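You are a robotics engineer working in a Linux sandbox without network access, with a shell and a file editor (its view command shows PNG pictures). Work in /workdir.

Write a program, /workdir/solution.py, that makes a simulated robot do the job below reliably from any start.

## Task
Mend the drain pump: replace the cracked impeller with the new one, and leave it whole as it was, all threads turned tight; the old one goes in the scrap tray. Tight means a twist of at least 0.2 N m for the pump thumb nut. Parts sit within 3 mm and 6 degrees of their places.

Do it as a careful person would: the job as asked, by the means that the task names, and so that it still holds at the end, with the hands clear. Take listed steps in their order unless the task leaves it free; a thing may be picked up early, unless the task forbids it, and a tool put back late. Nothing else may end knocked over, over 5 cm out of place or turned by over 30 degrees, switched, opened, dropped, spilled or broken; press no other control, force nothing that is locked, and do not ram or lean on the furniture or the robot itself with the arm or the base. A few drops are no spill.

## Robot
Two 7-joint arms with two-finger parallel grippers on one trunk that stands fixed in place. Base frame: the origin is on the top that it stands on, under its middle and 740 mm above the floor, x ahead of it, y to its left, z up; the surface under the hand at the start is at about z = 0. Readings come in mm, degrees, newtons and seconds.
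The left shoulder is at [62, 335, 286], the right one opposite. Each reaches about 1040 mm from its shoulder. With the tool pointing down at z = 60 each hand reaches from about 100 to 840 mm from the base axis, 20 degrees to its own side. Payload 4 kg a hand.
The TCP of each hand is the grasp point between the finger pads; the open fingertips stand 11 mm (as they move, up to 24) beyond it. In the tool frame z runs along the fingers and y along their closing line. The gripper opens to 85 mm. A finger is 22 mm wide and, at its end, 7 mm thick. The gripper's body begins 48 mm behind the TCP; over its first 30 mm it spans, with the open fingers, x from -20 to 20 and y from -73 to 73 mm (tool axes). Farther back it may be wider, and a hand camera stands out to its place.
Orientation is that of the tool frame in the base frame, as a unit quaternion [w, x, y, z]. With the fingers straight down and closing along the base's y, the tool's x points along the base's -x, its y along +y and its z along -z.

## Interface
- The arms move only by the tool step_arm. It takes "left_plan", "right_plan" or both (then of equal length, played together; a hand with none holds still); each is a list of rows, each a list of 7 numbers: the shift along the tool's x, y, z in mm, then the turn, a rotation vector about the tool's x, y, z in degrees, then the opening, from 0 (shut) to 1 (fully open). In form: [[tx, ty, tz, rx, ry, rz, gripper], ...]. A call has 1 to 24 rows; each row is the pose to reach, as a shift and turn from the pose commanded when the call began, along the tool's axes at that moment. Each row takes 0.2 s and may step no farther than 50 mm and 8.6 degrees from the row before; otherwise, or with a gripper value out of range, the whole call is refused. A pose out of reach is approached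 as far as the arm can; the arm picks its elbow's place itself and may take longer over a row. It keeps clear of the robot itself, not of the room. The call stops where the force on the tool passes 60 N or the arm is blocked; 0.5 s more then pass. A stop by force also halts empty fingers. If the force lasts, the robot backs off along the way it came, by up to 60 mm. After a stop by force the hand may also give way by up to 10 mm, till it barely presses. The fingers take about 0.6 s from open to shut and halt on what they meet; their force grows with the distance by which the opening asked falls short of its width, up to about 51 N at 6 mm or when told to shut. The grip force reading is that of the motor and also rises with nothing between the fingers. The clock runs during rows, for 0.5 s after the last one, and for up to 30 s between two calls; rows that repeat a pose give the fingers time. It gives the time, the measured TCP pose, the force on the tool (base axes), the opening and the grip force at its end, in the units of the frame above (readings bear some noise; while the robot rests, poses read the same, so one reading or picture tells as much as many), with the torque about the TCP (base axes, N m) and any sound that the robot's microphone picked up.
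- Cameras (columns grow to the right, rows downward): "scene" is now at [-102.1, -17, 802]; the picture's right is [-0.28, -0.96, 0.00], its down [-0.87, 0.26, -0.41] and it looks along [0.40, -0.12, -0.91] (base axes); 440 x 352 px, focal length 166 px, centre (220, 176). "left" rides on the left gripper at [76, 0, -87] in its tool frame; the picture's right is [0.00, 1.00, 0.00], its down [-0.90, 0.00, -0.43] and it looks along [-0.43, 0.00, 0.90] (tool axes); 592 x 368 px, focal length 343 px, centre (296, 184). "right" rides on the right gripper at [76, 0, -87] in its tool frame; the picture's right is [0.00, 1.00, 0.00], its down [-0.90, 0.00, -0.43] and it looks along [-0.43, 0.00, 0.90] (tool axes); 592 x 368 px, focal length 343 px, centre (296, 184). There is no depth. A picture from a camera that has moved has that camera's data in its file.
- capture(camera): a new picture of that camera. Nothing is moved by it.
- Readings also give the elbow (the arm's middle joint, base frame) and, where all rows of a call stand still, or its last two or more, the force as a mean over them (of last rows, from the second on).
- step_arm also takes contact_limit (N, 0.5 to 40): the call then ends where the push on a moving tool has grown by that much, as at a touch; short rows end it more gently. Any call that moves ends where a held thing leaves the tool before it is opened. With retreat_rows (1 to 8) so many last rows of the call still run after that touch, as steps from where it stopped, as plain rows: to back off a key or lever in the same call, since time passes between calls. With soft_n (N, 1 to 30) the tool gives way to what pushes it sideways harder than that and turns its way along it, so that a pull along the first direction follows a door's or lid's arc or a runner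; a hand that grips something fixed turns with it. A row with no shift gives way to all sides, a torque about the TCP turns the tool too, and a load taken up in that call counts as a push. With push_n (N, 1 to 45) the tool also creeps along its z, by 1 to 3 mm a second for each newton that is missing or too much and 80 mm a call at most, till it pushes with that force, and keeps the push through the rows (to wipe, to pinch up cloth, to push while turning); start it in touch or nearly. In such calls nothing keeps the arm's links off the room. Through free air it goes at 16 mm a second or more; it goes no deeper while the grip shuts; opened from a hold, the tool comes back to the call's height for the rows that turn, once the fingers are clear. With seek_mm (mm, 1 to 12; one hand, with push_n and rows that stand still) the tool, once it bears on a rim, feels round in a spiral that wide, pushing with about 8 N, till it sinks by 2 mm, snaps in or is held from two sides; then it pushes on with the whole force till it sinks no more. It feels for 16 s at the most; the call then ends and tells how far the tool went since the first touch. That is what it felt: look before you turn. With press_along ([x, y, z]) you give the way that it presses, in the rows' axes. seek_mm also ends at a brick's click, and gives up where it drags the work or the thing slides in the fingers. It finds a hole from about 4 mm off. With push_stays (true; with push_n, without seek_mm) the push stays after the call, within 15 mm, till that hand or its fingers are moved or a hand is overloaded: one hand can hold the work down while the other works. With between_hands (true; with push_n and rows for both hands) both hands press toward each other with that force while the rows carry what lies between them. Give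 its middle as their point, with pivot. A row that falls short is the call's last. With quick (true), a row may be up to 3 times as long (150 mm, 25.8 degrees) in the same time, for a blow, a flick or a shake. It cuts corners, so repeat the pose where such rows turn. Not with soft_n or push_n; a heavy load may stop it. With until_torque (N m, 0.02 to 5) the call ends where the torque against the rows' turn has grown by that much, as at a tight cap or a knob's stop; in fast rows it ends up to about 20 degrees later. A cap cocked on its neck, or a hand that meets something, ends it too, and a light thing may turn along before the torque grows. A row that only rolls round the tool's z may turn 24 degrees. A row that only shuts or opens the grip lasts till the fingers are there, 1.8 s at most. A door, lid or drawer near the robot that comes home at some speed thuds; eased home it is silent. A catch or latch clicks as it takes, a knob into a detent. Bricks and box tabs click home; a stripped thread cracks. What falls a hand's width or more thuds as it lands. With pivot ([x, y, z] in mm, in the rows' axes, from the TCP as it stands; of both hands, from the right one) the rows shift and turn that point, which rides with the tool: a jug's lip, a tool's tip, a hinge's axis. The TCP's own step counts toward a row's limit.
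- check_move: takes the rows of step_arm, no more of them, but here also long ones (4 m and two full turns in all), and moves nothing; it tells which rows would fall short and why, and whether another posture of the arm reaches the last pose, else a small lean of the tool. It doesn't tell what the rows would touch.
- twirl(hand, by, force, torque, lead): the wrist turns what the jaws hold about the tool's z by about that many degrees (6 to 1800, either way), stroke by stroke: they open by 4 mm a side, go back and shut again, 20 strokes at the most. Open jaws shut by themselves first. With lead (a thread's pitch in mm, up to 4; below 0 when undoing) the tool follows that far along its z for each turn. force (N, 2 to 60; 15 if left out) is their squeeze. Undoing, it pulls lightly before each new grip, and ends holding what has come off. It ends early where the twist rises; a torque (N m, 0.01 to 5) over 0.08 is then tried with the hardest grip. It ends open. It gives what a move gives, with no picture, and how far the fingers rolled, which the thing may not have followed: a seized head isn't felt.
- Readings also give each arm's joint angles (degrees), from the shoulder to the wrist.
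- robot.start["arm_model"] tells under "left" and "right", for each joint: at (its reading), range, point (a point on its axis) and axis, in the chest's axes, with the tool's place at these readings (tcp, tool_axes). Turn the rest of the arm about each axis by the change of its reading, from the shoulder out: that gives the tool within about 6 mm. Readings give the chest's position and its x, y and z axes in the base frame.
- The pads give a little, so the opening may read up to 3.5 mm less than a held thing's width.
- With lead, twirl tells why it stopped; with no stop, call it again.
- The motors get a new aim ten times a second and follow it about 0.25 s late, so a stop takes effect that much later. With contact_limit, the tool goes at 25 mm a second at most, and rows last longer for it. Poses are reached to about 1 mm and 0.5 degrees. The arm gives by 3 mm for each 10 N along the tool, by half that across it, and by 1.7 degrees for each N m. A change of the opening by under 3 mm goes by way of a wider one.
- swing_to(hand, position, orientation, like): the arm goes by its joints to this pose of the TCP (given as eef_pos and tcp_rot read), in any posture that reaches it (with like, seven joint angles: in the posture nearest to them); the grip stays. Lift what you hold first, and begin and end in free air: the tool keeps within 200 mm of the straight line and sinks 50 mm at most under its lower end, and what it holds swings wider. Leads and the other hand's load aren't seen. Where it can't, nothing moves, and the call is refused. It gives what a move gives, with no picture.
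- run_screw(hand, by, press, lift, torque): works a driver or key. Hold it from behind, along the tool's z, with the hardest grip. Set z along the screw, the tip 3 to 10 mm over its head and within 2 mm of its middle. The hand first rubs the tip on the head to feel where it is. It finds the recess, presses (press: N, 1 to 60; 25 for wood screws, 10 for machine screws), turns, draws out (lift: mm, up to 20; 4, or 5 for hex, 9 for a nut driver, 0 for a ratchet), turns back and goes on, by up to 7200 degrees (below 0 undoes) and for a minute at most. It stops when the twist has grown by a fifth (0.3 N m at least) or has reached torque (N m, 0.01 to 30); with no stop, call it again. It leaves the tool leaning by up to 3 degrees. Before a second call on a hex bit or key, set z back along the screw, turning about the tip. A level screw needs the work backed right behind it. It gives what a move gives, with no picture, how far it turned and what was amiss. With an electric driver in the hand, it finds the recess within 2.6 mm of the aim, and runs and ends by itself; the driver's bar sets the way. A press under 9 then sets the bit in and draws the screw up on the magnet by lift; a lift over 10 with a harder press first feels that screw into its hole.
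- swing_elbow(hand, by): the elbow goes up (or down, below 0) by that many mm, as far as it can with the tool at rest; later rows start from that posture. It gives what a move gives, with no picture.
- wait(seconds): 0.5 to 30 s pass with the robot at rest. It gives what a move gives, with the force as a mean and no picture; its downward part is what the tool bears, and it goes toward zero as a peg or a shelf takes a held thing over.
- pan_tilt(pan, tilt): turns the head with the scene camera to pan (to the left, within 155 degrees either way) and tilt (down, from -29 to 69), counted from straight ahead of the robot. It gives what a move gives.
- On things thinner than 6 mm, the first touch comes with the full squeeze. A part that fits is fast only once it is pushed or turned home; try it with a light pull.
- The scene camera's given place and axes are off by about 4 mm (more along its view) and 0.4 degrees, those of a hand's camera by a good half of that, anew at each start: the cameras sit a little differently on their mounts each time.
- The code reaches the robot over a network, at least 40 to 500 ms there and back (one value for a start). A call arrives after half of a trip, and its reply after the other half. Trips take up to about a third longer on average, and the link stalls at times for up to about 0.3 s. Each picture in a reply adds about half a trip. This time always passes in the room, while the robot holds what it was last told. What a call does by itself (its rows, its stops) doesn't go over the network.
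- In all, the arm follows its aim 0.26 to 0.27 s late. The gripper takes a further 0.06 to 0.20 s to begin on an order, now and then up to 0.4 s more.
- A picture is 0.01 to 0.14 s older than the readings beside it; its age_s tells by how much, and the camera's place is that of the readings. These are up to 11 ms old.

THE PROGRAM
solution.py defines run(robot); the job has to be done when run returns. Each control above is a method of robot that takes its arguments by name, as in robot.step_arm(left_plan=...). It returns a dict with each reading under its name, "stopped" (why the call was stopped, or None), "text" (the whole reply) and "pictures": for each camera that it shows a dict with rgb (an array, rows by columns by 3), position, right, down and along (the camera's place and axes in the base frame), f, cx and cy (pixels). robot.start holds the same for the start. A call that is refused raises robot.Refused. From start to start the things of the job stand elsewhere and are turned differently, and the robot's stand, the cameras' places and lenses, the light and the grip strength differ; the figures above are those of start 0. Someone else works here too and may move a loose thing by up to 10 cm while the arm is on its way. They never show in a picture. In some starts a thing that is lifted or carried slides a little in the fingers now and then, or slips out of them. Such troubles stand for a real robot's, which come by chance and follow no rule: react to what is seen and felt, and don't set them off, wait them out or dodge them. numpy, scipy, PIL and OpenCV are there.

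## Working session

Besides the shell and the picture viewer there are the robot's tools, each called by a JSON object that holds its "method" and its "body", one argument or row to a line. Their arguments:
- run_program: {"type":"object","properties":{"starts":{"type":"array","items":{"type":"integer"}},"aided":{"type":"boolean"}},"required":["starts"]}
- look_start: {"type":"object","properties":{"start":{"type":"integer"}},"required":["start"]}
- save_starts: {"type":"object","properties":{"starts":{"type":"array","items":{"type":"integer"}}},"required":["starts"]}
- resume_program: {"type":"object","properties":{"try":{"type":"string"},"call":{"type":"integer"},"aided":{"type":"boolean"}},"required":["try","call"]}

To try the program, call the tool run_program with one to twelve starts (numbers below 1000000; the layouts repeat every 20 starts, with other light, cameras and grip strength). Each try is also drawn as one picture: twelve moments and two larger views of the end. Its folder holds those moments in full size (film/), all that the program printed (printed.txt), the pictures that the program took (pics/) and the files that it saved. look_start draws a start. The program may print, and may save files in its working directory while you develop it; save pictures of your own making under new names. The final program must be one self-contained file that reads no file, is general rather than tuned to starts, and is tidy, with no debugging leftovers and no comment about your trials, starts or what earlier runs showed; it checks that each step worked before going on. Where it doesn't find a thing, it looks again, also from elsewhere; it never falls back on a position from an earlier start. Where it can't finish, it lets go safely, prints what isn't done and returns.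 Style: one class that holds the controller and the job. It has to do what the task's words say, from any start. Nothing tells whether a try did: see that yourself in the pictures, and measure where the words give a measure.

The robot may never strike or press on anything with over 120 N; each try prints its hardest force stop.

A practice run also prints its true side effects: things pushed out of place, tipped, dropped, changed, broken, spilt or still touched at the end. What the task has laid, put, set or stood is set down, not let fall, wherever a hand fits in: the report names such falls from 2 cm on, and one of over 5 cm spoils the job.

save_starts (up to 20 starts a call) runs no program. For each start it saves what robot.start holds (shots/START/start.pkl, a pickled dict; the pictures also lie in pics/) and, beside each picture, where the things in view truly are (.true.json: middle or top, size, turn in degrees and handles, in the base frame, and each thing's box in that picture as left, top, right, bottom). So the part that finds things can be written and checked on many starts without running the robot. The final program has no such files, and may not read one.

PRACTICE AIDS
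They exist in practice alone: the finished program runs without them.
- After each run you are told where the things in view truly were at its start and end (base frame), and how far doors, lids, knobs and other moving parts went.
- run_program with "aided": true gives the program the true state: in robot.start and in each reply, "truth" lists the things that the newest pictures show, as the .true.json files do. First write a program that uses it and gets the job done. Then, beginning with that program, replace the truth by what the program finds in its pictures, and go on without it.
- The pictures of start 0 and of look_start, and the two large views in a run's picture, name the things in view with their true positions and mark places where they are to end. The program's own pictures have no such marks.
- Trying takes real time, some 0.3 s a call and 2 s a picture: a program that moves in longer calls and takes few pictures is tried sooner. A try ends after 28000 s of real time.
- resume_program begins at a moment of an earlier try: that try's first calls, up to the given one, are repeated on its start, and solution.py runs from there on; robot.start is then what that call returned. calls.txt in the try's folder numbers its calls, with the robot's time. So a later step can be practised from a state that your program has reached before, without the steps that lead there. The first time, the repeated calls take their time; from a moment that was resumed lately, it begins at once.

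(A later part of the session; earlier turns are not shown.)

```bash
cd /workdir/runs/026_start4 && cut -c1-235 log.txt | grep -v "free place" | head -70
```

```text
 445.3  UPSET new impeller [90]
 445.3  > find new impeller left #284
 458.0    pic 3 examine new impeller True met 0.84 of 4 [0.83 0.73 0.66] (160.7 37.3 0.0 y62.5 l0.0) lean 0 TRUE [161.0, 37.0] z0.0 yaw 153.0 tilt 0 0.9s
 478.5  !!!! upset failed the fingers did not get hold of the new impeller
 478.5  > free_the_hand left #300
 481.3  > find new impeller left #302
 494.9    pic 6 examine new impeller True met 0.74 of 4 [0.74 0.72 0.68] (108.2 108.4 0.0 y-25.2 l0.0) lean 0 TRUE [108.0, 108.0] z0.0 yaw 155.0 tilt 0 0.9s
 501.2  #311 swing_elbow {'hand': 'left', 'by': 150} [109.2, 99.0, 154.1] F [-0.4, 0.5, -0.6] T 0.0 gap 85.1 q [91, 27, 22, 114, -10, 71, 8] elb [64, 134, 659] 
 515.2  pic 7 hold 0 new impeller  no fit [ 7.67  0.25 34.17] (108.2 108.4 0.0 y-25.2 l0.0) TRUE [106.0, 105.0] z0.0 yaw 163.0 tilt 3 0.0s
 516.9  > put 0 left #320
 519.3    #323 step_arm {} [252.2, -61.2, 164.6] F [-0.5, -0.2, 0.3] T 0.02 gap 0.0 q [79, 35, 32, 92, -23, 71, -13] elb [112, 97, 631] ['heard: thud', 'stopped in row 10 (left hand): the held thing left the tool; the commanded pose is
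 521.9  !!!! upset failed the new impeller slipped out of the fingers
 521.9  > free_the_hand left #323
 523.1  STEP () #324
 523.1  > stand_up new impeller left #324
 523.1    > find new impeller left #324
 534.8      pic 10 examine new impeller True met 0.72 of 6 [0.7  0.69 0.62 0.56] (190.0 6.2 0.0 y-142.2 l0.0) lean 0 TRUE [190.0, 6.0] z0.0 yaw 128.0 tilt 0 1.0s
 534.8  !!!! new impeller True
 534.8  UPSET cracked impeller [90]
 534.8  > pick cracked impeller left #331
 540.2    pic 11 spot pump True met 0.71 of 3 [0.67 0.48] (149.6 -119.3 0.0 y-60.2 l0.0) TRUE [150.0, -119.0] z0.0 yaw -60.0 tilt 0 0.3s
 540.2    pic 11 fitted cracked impeller met 0.77 of 3 [0.77 0.57] (-0.2 -0.1 60.2 y0.2 l0.0) TRUE [149.0, -119.0] z60.0 yaw -60.0 tilt 0
 543.6    lower short -2.3 (151.6 -120.3 111.7 y75.0 l0.2)
 543.6    pic 12 spot pump True met 0.58 of 3 [0.5  0.37] (149.9 -119.1 0.0 y-60.2 l0.0) TRUE [150.0, -119.0] z0.0 yaw -60.0 tilt 0 0.3s
 543.6    pic 12 fitted cracked impeller met 0.54 of 3 [0.48 0.38] (-0.2 -0.2 60.2 y-0.5 l0.0) TRUE [149.0, -119.0] z60.0 yaw -60.0 tilt 0
 550.0    pic 13 hold 2 cracked impeller  met 0.60 of 4 [0.56 0.5  0.49] [-0.   -0.05 29.71] (150.1 -118.6 60.7 y-60.3 l0.2) TRUE [150.0, -119.0] z60.0 yaw -61.0 tilt 1 0.2s
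 552.0  > put 0 left #344
 561.8    pic 14 hold 2 cracked impeller  met 0.48 of 4 [0.45 0.43 0.37] [ 0.   -0.13 29.15] (336.2 -44.9 9.1 y-0.3 l0.2) TRUE [336.0, -45.0] z8.0 yaw 0.0 tilt 1 0.2s
 564.6    #353 step_arm {'contact_limit': 5.0} [335.1, -45.7, 30.2] F [-0.5, -0.6, 0.2] T 0.02 gap 25.1 q [73, 45, 30, 103, -33, 41, 21] elb [153, 42, 579] ["stopped in row 5 (left hand): the force on the tool changed by as much as was
 566.1    lower short 13.1 (335.1 -45.7 30.2 y134.8 l0.3)
 569.2  > find cracked impeller left #355
 581.4    pic 17 examine cracked impeller True met 0.68 of 6 [0.59 0.5  0.5  0.25] (335.4 -45.1 0.0 y0.4 l0.0) lean 0 TRUE [335.0, -46.0] z0.0 yaw 0.0 tilt 0 0.9s
 589.5  lower short -1.3 (329.2 -52.8 81.2 y45.1 l29.9)
 597.7  !!!! upset failed the fingers did not get hold of the cracked impeller
 597.7  > free_the_hand left #371
 600.9  > find cracked impeller left #373
 609.8    #379 swing_elbow {'hand': 'left', 'by': 150} [335.4, -44.8, 259.8] F [0.8, 0.0, -0.1] T 0.02 gap 85.3 q [82, 24, 28, 89, 4, 67, -84] elb [89, 157, 671] 
 617.2    pic 20 examine cracked impeller True met 0.70 of 16 [0.62 0.62 0.62 0.34] (331.9 -51.1 0.0 y0.1 l0.0) lean 0 TRUE [332.0, -51.0] z0.0 yaw 0.0 tilt 0 1.6s
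 621.3  #384 swing_to {'hand': 'left'} [328.8, 219.2, 725.4] F [-0.7, -1.0, 0.1] T 0.01 gap 85.3 q [23, -16, 1, 52, -1, 99, 2] elb [-42, 378, 690] 
 626.4  > calibrate right #384
 626.4    > find pump right #384
 626.4      #385 swing_to {'hand': 'right'} [179.5, -62.9, 259.7] F [0.4, 1.2, 0.9] T 0.02 gap 85.2 q [64, -9, -2, 126, 0, 48, -1] elb [36, -394, 701] 
 630.5      pic 21 spot pump True met 0.73 of 3 [0.72 0.68] (145.7 -121.1 0.0 y-59.8 l0.0) TRUE [150.0, -119.0] z0.0 yaw -60.0 tilt 0 0.2s
 634.3    pic 22 spot pump True met 0.67 of 3 [0.51 0.46] (147.8 -114.5 0.0 y-60.2 l0.0) TRUE [150.0, -119.0] z0.0 yaw -60.0 tilt 0 0.2s
 636.0    pic 23 spot pump True met 0.65 of 3 [0.49 0.47] (145.6 -117.9 0.0 y-60.3 l0.0) TRUE [150.0, -119.0] z0.0 yaw -60.0 tilt 0 0.2s
 639.6    pic 24 spot pump True met 0.82 of 3 [0.46 0.4 ] (146.9 -117.6 0.0 y-60.1 l0.0) TRUE [150.0, -119.0] z0.0 yaw -60.0 tilt 0 0.2s
 643.2    pic 25 spot pump True met 0.79 of 3 [0.4  0.33] (147.7 -119.9 0.0 y-60.2 l0.0) TRUE [150.0, -119.0] z0.0 yaw -60.0 tilt 0 0.2s
 645.6    pic 26 spot pump True met 0.73 of 3 [0.71 0.67] (148.5 -119.5 0.0 y-60.3 l0.0) TRUE [150.0, -119.0] z0.0 yaw -60.0 tilt 0 0.2s
 645.6  mount [ 1.83 -1.31  4.92  0.28 -0.11 -0.19] bias [-0.77  0.89  0.  ] met 0.72 (149.8 -118.9 0.0 y-60.1 l0.0) TRUE [150.0, -119.0] z0.0 yaw -60.0 tilt 0
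 660.4  !!!! upset failed the fingers did not get hold of the cracked impeller
 660.4  > free_the_hand right #405
 663.6  STEP () #407
 663.6  > stand_up cracked impeller right #407
 663.6    > find cracked impeller right #407
 678.6      pic 29 examine cracked impeller True met 0.67 of 8 [0.65 0.63 0.59 0.58] (328.7 -46.9 0.0 y1.2 l0.0) lean 0 TRUE [329.0, -47.0] z0.0 yaw 0.0 tilt 0 1.0s
 678.6  !!!! cracked impeller True
 678.6  UPSET new impeller [90]
 678.6  > find new impeller right #415
 691.1    pic 32 examine new impeller True met 0.87 of 4 [0.85 0.74 0.68] (189.6 5.8 0.0 y-142.4 l0.0) lean 0 TRUE [190.0, 6.0] z0.0 yaw 128.0 tilt 0 0.8s
 701.9  lower short -1.6 (191.8 14.1 80.9 y-97.4 l30.3)
 710.0  !!!! upset failed the fingers did not get hold of the new impeller
 710.0  > free_the_hand right #429
 713.2  > find new impeller right #431
 725.5    pic 35 examine new impeller True met 0.88 of 6 [0.88 0.8  0.78 0.72] (190.3 12.3 0.0 y-142.6 l0.0) lean 0 TRUE [190.0, 12.0] z0.0 yaw 128.0 tilt 0 0.9s
 742.2  !!!! upset failed the fingers did not get hold of the new impeller
 742.2  > free_the_hand right #447
 745.2  STEP () #449
 745.2  > stand_up new impeller right #449
 745.2    > find new impeller right #449
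 759.6      pic 38 examine new impeller True met 0.85 of 4 [0.85 0.77 0.67] (195.7 12.8 0.0 y-143.1 l0.0) lean 0 TRUE [196.0, 13.0] z0.0 yaw 127.0 tilt 0 0.7s
```

```bash
cd /workdir && ls && wc -l src/*.py && cat dev/build.sh && cat src/job.py
```

```text
dev
old
pics
runs
shots
solution.py
src
start0
  1325 src/clean.py
   926 src/job.py
   399 src/vision.py
  2650 total
#!/bin/bash
# build.sh [main file]: without an argument, the clean program
cd /workdir
cat src/vision.py src/job.py > src/clean.py
if [ -n "$1" ]; then cat src/clean.py dev/debug.py "$1" > solution.py; else cp src/clean.py solution.py; fi
python -m pyflakes solution.py 2>/dev/null; python -c "import ast;ast.parse(open('solution.py').read())"

# colour, radius, level: the patch that it makes in a picture and the height of that patch
# period: the turn after which it looks the same; room: the radius that it and the hand round it need
# grip, yaws: where the TCP holds it; width: the gap of the fingers on it; margin: how much wider they open
# pinches: levels and widths at which the fingertips can take it across its axis, however it lies
# steady: the lean from which it rights itself; halfway: leans at which it lies still between two turns
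# seat: its place on the pump; entry: how far it slides down to that place
A_NUT = {"shape": NUT, "colour": "yellow", "radius": 13, "level": 20, "period": 30, "room": 40, "top": 24,
         "grip": 32.5, "yaws": range(0, 360, 30), "width": 25.6, "margin": 14, "entry": 6,
         "pinches": [(19.4, 25.6), (1, 15.4)], "steady": 0, "halfway": [90]}
AN_IMPELLER = {"shape": IMPELLER, "radius": 20, "level": 10, "period": 90, "room": 45, "top": 18,
               "grip": 29.5, "yaws": range(45, 360, 90), "width": 24.7, "margin": 11, "entry": 15.4,
               "pinches": [(1.5, 39.5)], "steady": 67, "seat": frame((0, 0, 60))}
THINGS = {
    "pump": {"shape": MOTOR, "colour": "grey", "radius": 52, "level": 45, "period": 360, "room": 110},
    "scrap tray": {"shape": TRAY, "colour": "red", "radius": 68, "level": 8, "period": 90, "room": 90},
    "cover": {"shape": COVER, "colour": "grey", "radius": 32, "level": 22, "period": 360, "room": 70, "top": 49,
              "grip": 54, "yaws": (90, 270), "width": 26.5, "margin": 17, "entry": 26,
              "pinches": [(43, 26.5), (16, 55.2)], "steady": 45, "seat": frame((0, 0, 58))},
    "cracked impeller": dict(AN_IMPELLER, colour="brown"),
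    "new impeller": dict(AN_IMPELLER, colour="white"),
    "first nut": dict(A_NUT, seat=frame((STUDS[0], 0, 72))),
    "second nut": dict(A_NUT, seat=frame((STUDS[1], 0, 72))),
}
NUTS = ("first nut", "second nut")
NUT_WIDTH = A_NUT["width"]
PITCH = 1.0
THREAD = 6.0
TURNING_HEIGHT = 111.0
TRAY_FLOOR = 4.0
CLEAR_HEIGHT = 130.0
LEAFLET_LEAN = np.array([0.4, 0, 0])
TIGHT, PROOF = 0.36, 0.28

# Shares of a shape's edges that a picture has to show
CERTAIN, SURE, LIKELY, FAINT = 0.62, 0.52, 0.36, 0.22


def stands(pose):
    """Whether a part at a pose stands upright on the table or in a tray."""
    return lean_of(pose) < 15 and pose[2, 3] < 2 * TRAY_FLOOR


# The robot

SIDES = {"left": 1, "right": -1}
UPPER_ARM, FOREARM, HAND = 421.0, 314.0, 310.0
NEAREST, FARTHEST = 285.0, 715.0
FULL_GAP, EMPTY_GAP = 85.0, 9.0
ACROSS, ALONG = 0, 2
MOUNT_PLAY = (2.5, 2.5, 3, 0.3, 0.3, 0.3)


def fingertip(gap):
    return float(np.interp(gap, (25, 38, 47, 64, 85), (24, 22.8, 21.4, 18, 11)))


def fingers(gap):
    """The fingers and their links in the tool frame."""
    tip = fingertip(gap)
    finger = [block((-11.5, gap / 2, tip - 40), (11.5, gap / 2 + 8, tip + 0.5)),
              block((-20, gap / 2 + 2, -60), (20, gap / 2 + 32, tip - 36))]
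    return finger + placed(finger, frame(yaw=180))


def hand_points(gap):
    """Points all over the hand, its camera and its wrist, in the tool frame."""
    rest = [block((-20, -60, -80), (20, 60, -48)), block((40, -45, -125), (100, 45, -72)),
            block((-45, -45, -310), (45, 45, -100))]
    return np.concatenate([apply(b["at"], list(itertools.product(*np.linspace(b["low"], b["high"], 4).T)))
                           for b in fingers(gap) + rest])


class PumpRepair:
    """The controller and the job. One hand works at a time, while the other waits high up."""

    def __init__(self, robot):
        self.robot = robot
        self.readings = dict(robot.start)
        chest = frame(robot.start["chest position"], turn=np.transpose(robot.start["chest axes"]))
        self.shoulder = {hand: apply(chest, robot.start["arm_model"][hand]["point"][1]) for hand in SIDES}
        self.opening = dict.fromkeys(SIDES, FULL_GAP)
        self.hand = "left"
        self.parked = set()
        self.mounts = {}
        self.free = self.to_edge = self.to_wall = self.bench = None
        self.loose, self.fallen, self.misses = {}, set(), []
        self.fitted = {name: THINGS[name]["seat"] for name in ("cracked impeller", "cover", *NUTS)}
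        self.held = self.hold = None

    # Moving

    @property
    def tool(self):
        w, x, y, z = self.readings[self.hand + "_tcp_rot"]
        return frame(self.readings[self.hand + "_eef_pos"], turn=Rotation.from_quat([x, y, z, w]).as_matrix())

    @property
    def gap(self):
        return self.readings[self.hand + "_finger_gap"]

    def call(self, control, **arguments):
        """Gives one order to the robot and tells why it stopped, if it did."""
        reply = control(**arguments)
        self.readings.update(reply)
        if self.held and self.gap < EMPTY_GAP:
            name = self.held
            self.lose(name)
            raise RuntimeError(f"the {name} slipped out of the fingers")
        return reply["stopped"]

    def play(self, rows, **guard):
        plan = [[*map(float, row), self.opening[self.hand] / FULL_GAP] for row in rows]
        return self.call(self.robot.step_arm, **{self.hand + "_plan": plan}, **guard)

    def grip(self, opening):
        self.opening[self.hand] = min(opening, FULL_GAP)
        self.play([np.zeros(6)])

    def wrist(self, hand, pose):
        return apply(pose, (0, 0, -HAND)) - self.shoulder[hand]

    def bearing(self, hand, pose):
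        x, y, _ = self.wrist(hand, pose)
        return math.degrees(math.atan2(y, x))

    def roll(self, hand, pose):
        """The last joint's turn from the middle of its range, where the camera faces the shoulder."""
        return wrap(yaw_of(pose) - self.bearing(hand, pose) - 180)

    def facing(self, position, roll=0.0, tilt=0.0):
        """The working hand's pose at a position with the given roll."""
        return tool_down(position, self.bearing(self.hand, tool_down(position, 0)) + 180 + roll, tilt)

    def posture(self, hand, pose):
        """How far the upper arm and the forearm lean from upright, with the elbow on top."""
        wrist = self.wrist(hand, pose)
        span = np.linalg.norm(wrist)
        upper, fore = (math.acos((a ** 2 + span ** 2 - b ** 2) / (2 * a * span))
                       for a, b in ((UPPER_ARM, FOREARM), (FOREARM, UPPER_ARM)))
        return np.degrees(math.acos(wrist[2] / span) + np.array([-upper, fore]))

    def strain(self, hand, pose):
        """How awkward a pose is for an arm: infinite out of reach, and where the wrist would have to flip over."""
        spans = [np.linalg.norm(self.wrist(hand, raised(pose, by))) for by in (0, 30)]
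        roll, lean = abs(self.roll(hand, pose)), 180 - lean_of(pose)
        if min(spans) < NEAREST or max(spans) > FARTHEST or roll > min(150, spans[0] - 230) or lean > 72:
            return math.inf
        bend = (frame(yaw=self.bearing(hand, pose)) @ pitched(self.posture(hand, pose)[1])).T @ pose
        last_joint = abs(math.degrees(math.atan2(bend[2, 1], bend[2, 0])))
        if bend[0, 2] < 0.15 or lean_of(bend) > 110 or last_joint > 155:
            return math.inf
        return (roll / 120) ** 2 + ((spans[0] - 520) / 200) ** 4 + lean / 4 + (lean / 45) ** 4

    def within_reach(self, pose):
        """The pose, shifted toward or away from the shoulder as far as the working arm needs it."""
        x, y, z = self.wrist(self.hand, pose)
        level = math.hypot(x, y)
        limits = (math.sqrt(max(span ** 2 - z ** 2, 150 ** 2)) for span in (NEAREST, FARTHEST))
        return frame(np.array([x, y, 0]) * (np.clip(level, *limits) / level - 1)) @ pose

    def move(self, goal, step=40.0, **guard):
        """Goes straight to a pose, turning the way that the last joint allows; tells if it was stopped."""
        hand, start = self.hand, self.tool
        swing = self.roll(hand, goal) - self.roll(hand, start)
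        swing += wrap(self.bearing(hand, goal) - self.bearing(hand, start))
        tilt = untwist(np.linalg.inv(frame(yaw=swing) @ start) @ goal) * [0, 0, 0, 1, 1, 1]
        shift = goal[:3, 3] - start[:3, 3]
        count = math.ceil(max(np.linalg.norm(shift) / step, (abs(swing) + np.linalg.norm(tilt)) / 7.5, 1))
        path = [frame(start[:3, 3] + share * shift, share * swing) @ frame(turn=start[:3, :3]) @ twist(share * tilt)
                for share in np.arange(1, count + 1) / count]
        for first in range(0, count, 22):
            leg, here = path[first:first + 22], np.linalg.inv(self.tool)
            stopped = self.play([untwist(here @ pose) for pose in leg], **guard)
            if stopped and guard:
                return True
            if stopped or math.dist(self.tool[:3, 3], leg[-1][:3, 3]) > 8:
                raise RuntimeError(f"the {hand} hand did not get where it was sent ({stopped})")
        return False

    def settle(self, goal):
        """Takes out what is left of the error of a move."""
        for _ in range(3):
            error = untwist(np.linalg.inv(goal) @ self.tool)
            if math.hypot(*error[:2]) < 0.35 and abs(error[2]) < 0.8 and np.linalg.norm(error[3:]) < 0.7:
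                return
            self.move(goal)

    def lower(self, goal, step=1.5, force=5.0):
        """Feels its way down to a pose and tells how far above it the tool came to rest."""
        self.move(goal, step, contact_limit=force)
        return self.tool[2, 3] - goal[2, 3]

    def clear_height(self):
        """The height of the TCP at which the fingers and what they hold pass over everything."""
        return CLEAR_HEIGHT + max(24, self.hold[2, 3] if self.held else 0)

    def rise(self):
        """Goes straight up out of what is round the fingers, and on to the clear height."""
        rest = self.clear_height() - self.tool[2, 3]
        if rest > 2:
            top = raised(self.tool, rest)
            if rest > 30 and apart(top, self.within_reach(top)) > 1:
                self.move(raised(self.tool, 30), 15)
            self.move(self.within_reach(top), 25)

    def travel(self, goal):
        """Goes to a pose in free air by way of the clear height, and comes down to it with care."""
        over = self.within_reach(raised(goal, max(0, self.clear_height() - goal[2, 3])))
        goal = self.within_reach(goal)
        if self.hand in self.parked:
            self.swing(self.within_reach(raised(eased(over), max(0, 260 - over[2, 3]))))
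            self.parked.discard(self.hand)
        step = untwist(np.linalg.inv(self.tool) @ goal)
        if apart(self.tool, goal) > 12 or np.linalg.norm(step[3:]) > 15 or self.tool[2, 3] > over[2, 3] + 30:
            self.rise()
            if min(lean_of(self.tool), lean_of(over)) <= 148:
                self.move(self.within_reach(eased(self.tool)))
                self.move(self.within_reach(eased(over)))
            self.move(over)
            self.lift_elbow()
        if goal[2, 3] < min(self.tool[2, 3], self.clear_height()) - 3:
            if self.lower(goal, 5, 8) > 4:
                raise RuntimeError("something is in the way of the hand")
        elif math.dist(self.tool[:3, 3], goal[:3, 3]) > 3:
            self.move(goal)

    def lift_elbow(self):
        """Brings an elbow that has swung out to the side, toward the walls, back up."""
        x, y, _ = self.wrist(self.hand, self.tool)
        elbow = self.readings[self.hand + "_elbow"] - self.shoulder[self.hand]
        if abs(x * elbow[1] - y * elbow[0]) / math.hypot(x, y) > 150:
            self.call(self.robot.swing_elbow, hand=self.hand, by=150)

    def swing(self, goal):
        """Swings the working arm to a pose high over the table, with its elbow on top."""
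        hand, (upper, fore) = self.hand, self.posture(self.hand, goal)
        like = np.array([-SIDES[hand] * self.bearing(hand, goal), upper, 0, fore - upper, 0, lean_of(goal) - fore,
                         -SIDES[hand] * self.roll(hand, goal)])
        turn = np.roll(Rotation.from_matrix(goal[:3, :3]).as_quat(), 1)
        if self.call(self.robot.swing_to, hand=hand, position=goal[:3, 3].tolist(), orientation=turn.tolist(),
                     like=like.tolist()):
            raise RuntimeError(f"the {hand} arm was stopped in its swing")

    def park(self, hand):
        """Raises an arm out of the way of the other one and of the scene camera."""
        if hand not in self.parked:
            self.hand = hand
            self.rise()
            if self.tool[2, 3] < 370:
                self.move(self.within_reach(raised(self.tool, min(370 - self.tool[2, 3], 110))))
            self.swing(self.facing(self.shoulder[hand] + (265, -115 * SIDES[hand], 440), tilt=45))
            self.parked.add(hand)

    def use(self, hand):
        """Makes a hand the working one, with its camera ready to measure."""
        for other in SIDES.keys() - {hand}:
            self.park(other)
        self.hand = hand
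        if hand not in self.mounts:
            self.calibrate()

    def best_hand(self, position):
        return min(SIDES, key=lambda hand: abs(np.linalg.norm(self.wrist(hand, tool_down(position, 0))) - 520))

    # Seeing

    def where(self, name):
        if name in self.fitted:
            return self.loose["pump"] @ self.fitted[name]
        return self.tool @ self.hold if name == self.held else self.loose[name]

    def solids(self, names):
        return [solid for name in names for solid in placed(THINGS[name]["shape"], self.where(name))]

    def look(self):
        picture = self.robot.capture(camera=self.hand)["pictures"][self.hand]
        mount, bias = self.mounts.get(self.hand, (np.eye(4), 0.0))
        return make_view(picture, mount, placed(fingers(self.gap), self.tool), bias)

    def pump_shape(self):
        """The motor with what can be seen of the parts that are on it now."""
        shown = [name for name in self.fitted if "impeller" not in name or "cover" not in self.fitted]
        return MOTOR + [solid for name in shown for solid in placed(THINGS[name]["shape"], self.fitted[name])]

    def look_at(self, place, roll=0):
        """A view from high over a place, or as near to it as the walls allow."""
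        if not self.held and self.gap < FULL_GAP - 5:
            self.rise()
            self.grip(FULL_GAP)
        cramped = (self.to_wall < 140) | ~self.bench | (distances(frame(self.shoulder[self.hand])) < 290)
        place = cheapest(distances(place) + 1e4 * cramped)
        self.travel(self.facing((*place[:2, 3], 260), roll, 15))
        return self.look()

    def twins(self, name):
        """The poses of the other known things of the same shape."""
< truncated lines 317-626 >
...bs(change).max() < 6:
                self.settle(self.within_reach(raised(fresh, lift - 4)))
                return fresh
            lift = thing["top"] + 24 - thing["grip"] + 12 if seen else 70
        raise RuntimeError(f"the {name} does not keep still")

    def grasp(self, name, aim, width):
        """Lowers the open fingers round a part and closes them; a loose part that they miss may be upset."""
        if self.lower(aim, 3) < 6:
            self.grip(0)
            if abs(self.gap - width) <= (7 if name in self.fallen else 2.5):
                return
        if name in self.loose:
            self.fallen.add(name)
            self.misses.append(aim)
        raise RuntimeError(f"the fingers did not get hold of the {name}")

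    def take_up(self, name, aim):
        """Notes how the closed fingers hold a part, and lifts it; an impeller's blades centre it on the aim."""
        centred = THINGS[name]["shape"] is IMPELLER and name not in self.fallen
        self.held, self.hold = name, np.linalg.inv(aim if centred else self.tool) @ self.where(name)
        self.fitted.pop(name, None)
        self.loose.pop(name, None)
        self.measure_hold(self.look(), ALONG if centred else ACROSS, 3)
        self.move(raised(self.tool, 30), 6)

    def pick(self, name, goals):
        def choose():
            choice = self.plan(name, goals)
            if not choice:
                self.sight(name, self.look_at(self.where(name)))
                raise RuntimeError(f"no hand can take the {name} where it is")
            return choice[:2]

        aim = self.come_over(name, choose)
        self.grasp(name, aim, THINGS[name]["width"])
        self.take_up(name, aim)

    def put(self, base, goals, entry):
        """Sets the held part down at one of the goals, given in the frame of a base thing or of the table."""
        name, play = self.held, 3 if base == "pump" else 6

        def aim():
            poses = [(self.loose[base] if base else np.eye(4)) @ goal @ np.linalg.inv(self.hold) for goal in goals]
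            pose = min(poses, key=lambda p: self.strain(self.hand, p) + 100 * self.clashes(p, name, self.gap))
            if self.strain(self.hand, pose) == math.inf:
                raise RuntimeError(f"the hand cannot reach the place for the {name}")
            return pose

        def line_up(lift):
            for _ in range(4):
                before = aim()
                self.travel(raised(before, lift))
                view = self.look()
                if self.measure_hold(view, ALONG, 14) and base == "pump":
                    raise RuntimeError(f"the {name} has swung round in the fingers")
                if (not base or self.sight(base, view)) and apart(before, aim()) < (15 if lift > entry + 20 else 3):
                    return aim()
            raise RuntimeError(f"the {name} does not line up with its place")

        if base:
            line_up(max(entry + 45, self.clear_height() - aim()[2, 3]))
        for ahead, aside in ((0, 0), (0, 0), (0.9, 0), (-0.9, 0), (0, 0.8), (0, -0.8)) if base == "pump" else ((0, 0),):
            goal = line_up(entry + 8) @ frame((ahead, aside, 0))
            self.settle(raised(goal, entry + 4))
            short = self.lower(raised(goal, -2 * play)) - 2 * play
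            if short < play:
                break
            self.move(raised(self.tool, entry + 8 - short), 4)
        else:
            raise RuntimeError(f"the {name} does not go down into its place")
        pose = raised(self.where(name), -short)
        self.held = self.hold = None
        if base == "pump":
            self.fitted[name] = min(goals, key=lambda g: np.abs(self.loose["pump"] @ g - pose).sum())
        else:
            self.loose[name] = frame(pose[:3, 3], yaw_of(pose))
        self.grip(self.gap + THINGS[name]["margin"])
        self.move(self.within_reach(raised(self.tool, 35)), 8)

    def free_places(self, name, hands, count=1):
        """Poses for a part at the best bare spots of the table that the given hands reach."""
        room, places = THINGS[name]["room"], []
        cost = distances(self.loose["pump"]) + 10 * np.maximum(room + 10 - self.free, 0) + 1e4 * ~self.bench
        for pillar in (np.zeros(3), *self.shoulder.values()):
            cost += 10 * np.maximum(150 + room - distances(frame(pillar)), 0)
        for other, pose in self.loose.items():
            if other != name:
                cost += 20 * np.maximum(room + THINGS[other]["room"] - distances(pose), 0)
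        for hand in hands:
            cost += 10 * np.maximum(abs(distances(frame(self.shoulder[hand])) - 510) - 150, 0)
        too_dear = cost.min() + 600
        while len(places) < count and cost.min() < too_dear:
            places.append(cheapest(cost))
            cost[distances(places[-1]) < 55] = math.inf
        return [place @ frame(yaw=yaw) for place in places for yaw in range(0, 360, 30)]

    def set_down(self, goals):
        """Sets the held part on the table; a spot that turns out to be taken is struck from the map."""
        try:
            self.put(None, goals, 0)
        except RuntimeError:
            self.free = np.minimum(self.free, np.maximum(distances(goals[0]) - 30, 0))
            raise

    def set_aside(self, hands=()):
        """Stands the held part on the table or, if it is only pinched, lays it there as it is."""
        name, rest = self.held, np.eye(4)
        if name in self.fallen:
            rest = resting(THINGS[name]["shape"], frame(turn=self.where(name)[:3, :3]))
        self.set_down([place @ rest for place in self.free_places(name, {self.hand, *hands})])

    def stand_up(self, name):
        """Stands a fallen part on the table again; from upside down that may take more than one turn."""
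        for _ in range(5):
            self.find(name)
            if stands(self.loose[name]) and apart(self.loose[name], self.loose["scrap tray"]) > 90:
                return self.fallen.remove(name)
            choice = self.righting(name)
            if not choice:
                raise RuntimeError(f"no hand can take the {name} as it lies")
            hand, aim, width, goal = choice
            self.use(hand)
            self.travel(raised(aim, 50))
            self.grip(width + THINGS[name]["margin"])
            self.settle(raised(aim, 40))
            self.grasp(name, aim, width)
            self.take_up(name, aim)
            self.set_down([goal])
        raise RuntimeError(f"the {name} does not stay upright")

    def carry(self, name, base, goals, entry):
        """Takes a part to a base thing, by way of the table where no hand reaches both places well."""
        def placed_goals():
            return [self.loose[base] @ goal for goal in goals]

        if not self.plan(name, placed_goals()):
            self.pick(name, [])
            self.set_aside(SIDES)
        self.pick(name, placed_goals())
        self.put(base, goals, entry)

    def sits_right(self, name, view):
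        """Whether a view shows a part on the pump at the height that it should have; notes how it is turned."""
        pose = self.measure_fitted(name, view)
        if pose is None or abs(pose[2, 3] - self.fitted[name][2, 3]) > 2:
            return False
        self.fitted[name] = frame(self.fitted[name][:3, 3], yaw_of(pose))
        return True

    def is_in_place(self, name):
        """Checks by eye that a part is on the pump as it should be, from where the hand is or else from two sides."""
        view = self.look()
        if self.sight("pump", view) and self.sits_right(name, view):
            return True
        for roll in (70, -70):
            self.travel(self.facing((*self.where(name)[:2, 3], self.clear_height()), roll))
            view = self.look()
            if self.sight("pump", view) and self.sits_right(name, view):
                return True
        return False

    def fit(self, name):
        """Puts a part on the pump; a nut comes to rest on top of its thread."""
        thing = THINGS[name]
        if name not in self.fitted:
            seat = raised(thing["seat"], THREAD if name in NUTS else 0)
            self.carry(name, "pump", [seat @ frame(yaw=a) for a in range(0, 360, thing["period"])], thing["entry"])
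            if not self.is_in_place(name):
                self.lose(name)
                raise RuntimeError(f"the {name} is not in its place on the pump")

    # Turning the nuts

    def on_nut(self, name, roll):
        return self.facing((*self.where(name)[:2, 3], TURNING_HEIGHT), roll)

    def come_to_nut(self, name, roll):
        hand = self.best_hand(self.loose["pump"][:3, 3])
        self.use(hand)
        aim = self.come_over(name, lambda: (hand, self.on_nut(name, roll)))
        self.grip(NUT_WIDTH + 6)
        if self.lower(aim, 3) > 3:
            raise RuntimeError(f"the fingers met something on their way down round the {name}")
        self.settle(aim)

    def close_on(self, name, opening=0):
        self.grip(opening)
        if abs(self.gap - NUT_WIDTH) > 2.5:
            raise RuntimeError(f"the fingers closed to {self.gap} mm instead of holding the {name}")

    def turn(self, by, per_row, **guard):
        """Rolls the hand as a nut goes on its thread, clockwise from above; tells if it was stopped."""
        shares = np.linspace(0, 1, math.ceil(abs(by) / per_row) + 1)[1:]
        return self.play(np.outer(shares, (0, 0, PITCH * by / 360, 0, 0, by)), **guard)

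    def new_grip(self, name, roll, look):
        """Opens the fingers round a nut, rolls back and centres on it again."""
        self.grip(NUT_WIDTH + 6)
        if self.turn(self.roll(self.hand, self.tool) - roll, 24):
            raise RuntimeError("the hand was stopped as it rolled back")
        if look:
            before = self.where(name)
            if not self.spot("pump", self.look()) or apart(before, self.where(name)) > 5:
                raise RuntimeError("the pump has shifted under the hand")
        self.settle(self.on_nut(name, roll))

    def advance(self, name, by):
        """Keeps count of how high a nut is on its thread."""
        seat = THINGS[name]["seat"]
        self.fitted[name] = raised(seat, np.clip(self.fitted[name][2, 3] - seat[2, 3] - PITCH * by / 360, 0, THREAD))

    def unscrew(self, name):
        """Turns a nut off its stud and ends with it in the fingers."""
        self.come_to_nut(name, -90)
        self.close_on(name)
        self.turn(-36, 4, push_n=10)
        for count in range(24):
            self.new_grip(name, -90, count % 3 == 0)
            self.close_on(name, NUT_WIDTH - 3.5)
            at_the_top = self.fitted[name][2, 3] - THINGS[name]["seat"][2, 3] >= THREAD
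            if self.turn(-180, 15):
                raise RuntimeError(f"the hand was stopped as it undid the {name}")
            self.advance(name, -180)
            if at_the_top:
                self.close_on(name)
                before = self.tool
                if not self.move(raised(before, THREAD + 2), 1, contact_limit=2.5):
                    self.fitted[name] = raised(self.fitted[name], self.tool[2, 3] - before[2, 3])
                    return self.take_up(name, self.tool)
        raise RuntimeError(f"the {name} does not come off its thread")

    def tighten(self, name, torque):
        """Turns a nut on slowly, pressing the pump to the table; tells whether the twist reached the torque."""
        self.new_grip(name, 40, True)
        self.close_on(name)
        self.play(np.zeros((3, 6)), push_n=12)
        return bool(self.turn(60, 2.5, push_n=12, until_torque=torque))

    def screw_on(self, name):
        """Runs a nut down its thread and turns it tight."""
        self.come_to_nut(name, 90)
        for count in range(24):
            self.close_on(name, NUT_WIDTH - 3.5)
            met = self.turn(180, 15, until_torque=0.1)
            self.advance(name, 90 - self.roll(self.hand, self.tool))
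            if met:
                self.tighten(name, TIGHT)
            if met and self.tighten(name, PROOF):
                self.advance(name, 360 * THREAD / PITCH)
                self.grip(NUT_WIDTH + 6)
                self.move(raised(self.tool, 35), 8)
                if self.is_in_place(name):
                    return
                raise RuntimeError(f"the {name} is stiff but not seen down on the cover")
            self.new_grip(name, 90, count % 3 == 2)
        raise RuntimeError(f"the {name} does not get tight")

    # The job

    def take_off(self, name):
        """Takes a nut or the cover off the pump and stands it on the table."""
        if name in self.fitted:
            if name in NUTS:
                self.unscrew(name)
            else:
                self.pick(name, [])
            self.set_aside()

    def scrap(self, name):
        """Lays a part in the middle of the scrap tray and checks that it is there."""
        goals = [frame((0, 0, TRAY_FLOOR), yaw) for yaw in range(0, 360, 30)]
        if name in self.fitted or apart(self.loose[name], self.loose["scrap tray"]) > 40:
            self.carry(name, "scrap tray", goals, 12)
        self.sight(name)
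        if apart(self.loose[name], self.loose["scrap tray"]) > 40:
            raise RuntimeError(f"the {name} is not in the scrap tray")

    def fasten(self, name):
        self.fit(name)
        self.screw_on(name)

    def free_the_hand(self):
        """Sets down what the hand carries, or opens it a little, and takes it up clear of the work."""
        if self.held:
            self.set_aside()
        elif self.hand not in self.parked:
            self.grip(max(self.gap + 6, 32))
            self.rise()

    def attempt(self, step, *arguments):
        """Tries a step a few times, each time with a free hand; tells whether it worked."""
        for count in range(8):
            try:
                if count:
                    self.free_the_hand()
                    for name in sorted(self.fallen):
                        self.stand_up(name)
                step(*arguments)
                return True
            except (RuntimeError, self.robot.Refused) as trouble:
                print(f"Trouble: {trouble}")
        return False

    def run(self):
        steps = [("find the pump, the scrap tray and the new impeller", self.survey),
                 *((f"take the {name} off", self.take_off, name) for name in (*NUTS, "cover")),
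                 ("lay the cracked impeller in the scrap tray", self.scrap, "cracked impeller"),
                 *((f"fit the {name}", self.fit, name) for name in ("new impeller", "cover")),
                 *((f"screw the {name} on tight", self.fasten, name) for name in NUTS)]
        while steps and self.attempt(*steps[0][1:]):
            steps.pop(0)
        if steps:
            self.attempt(self.free_the_hand)
        self.attempt(self.park, self.hand)
        print("Not done: " + "; ".join(step[0] for step in steps) if steps else "The pump is mended.")


def run(robot):
    PumpRepair(robot).run()
```

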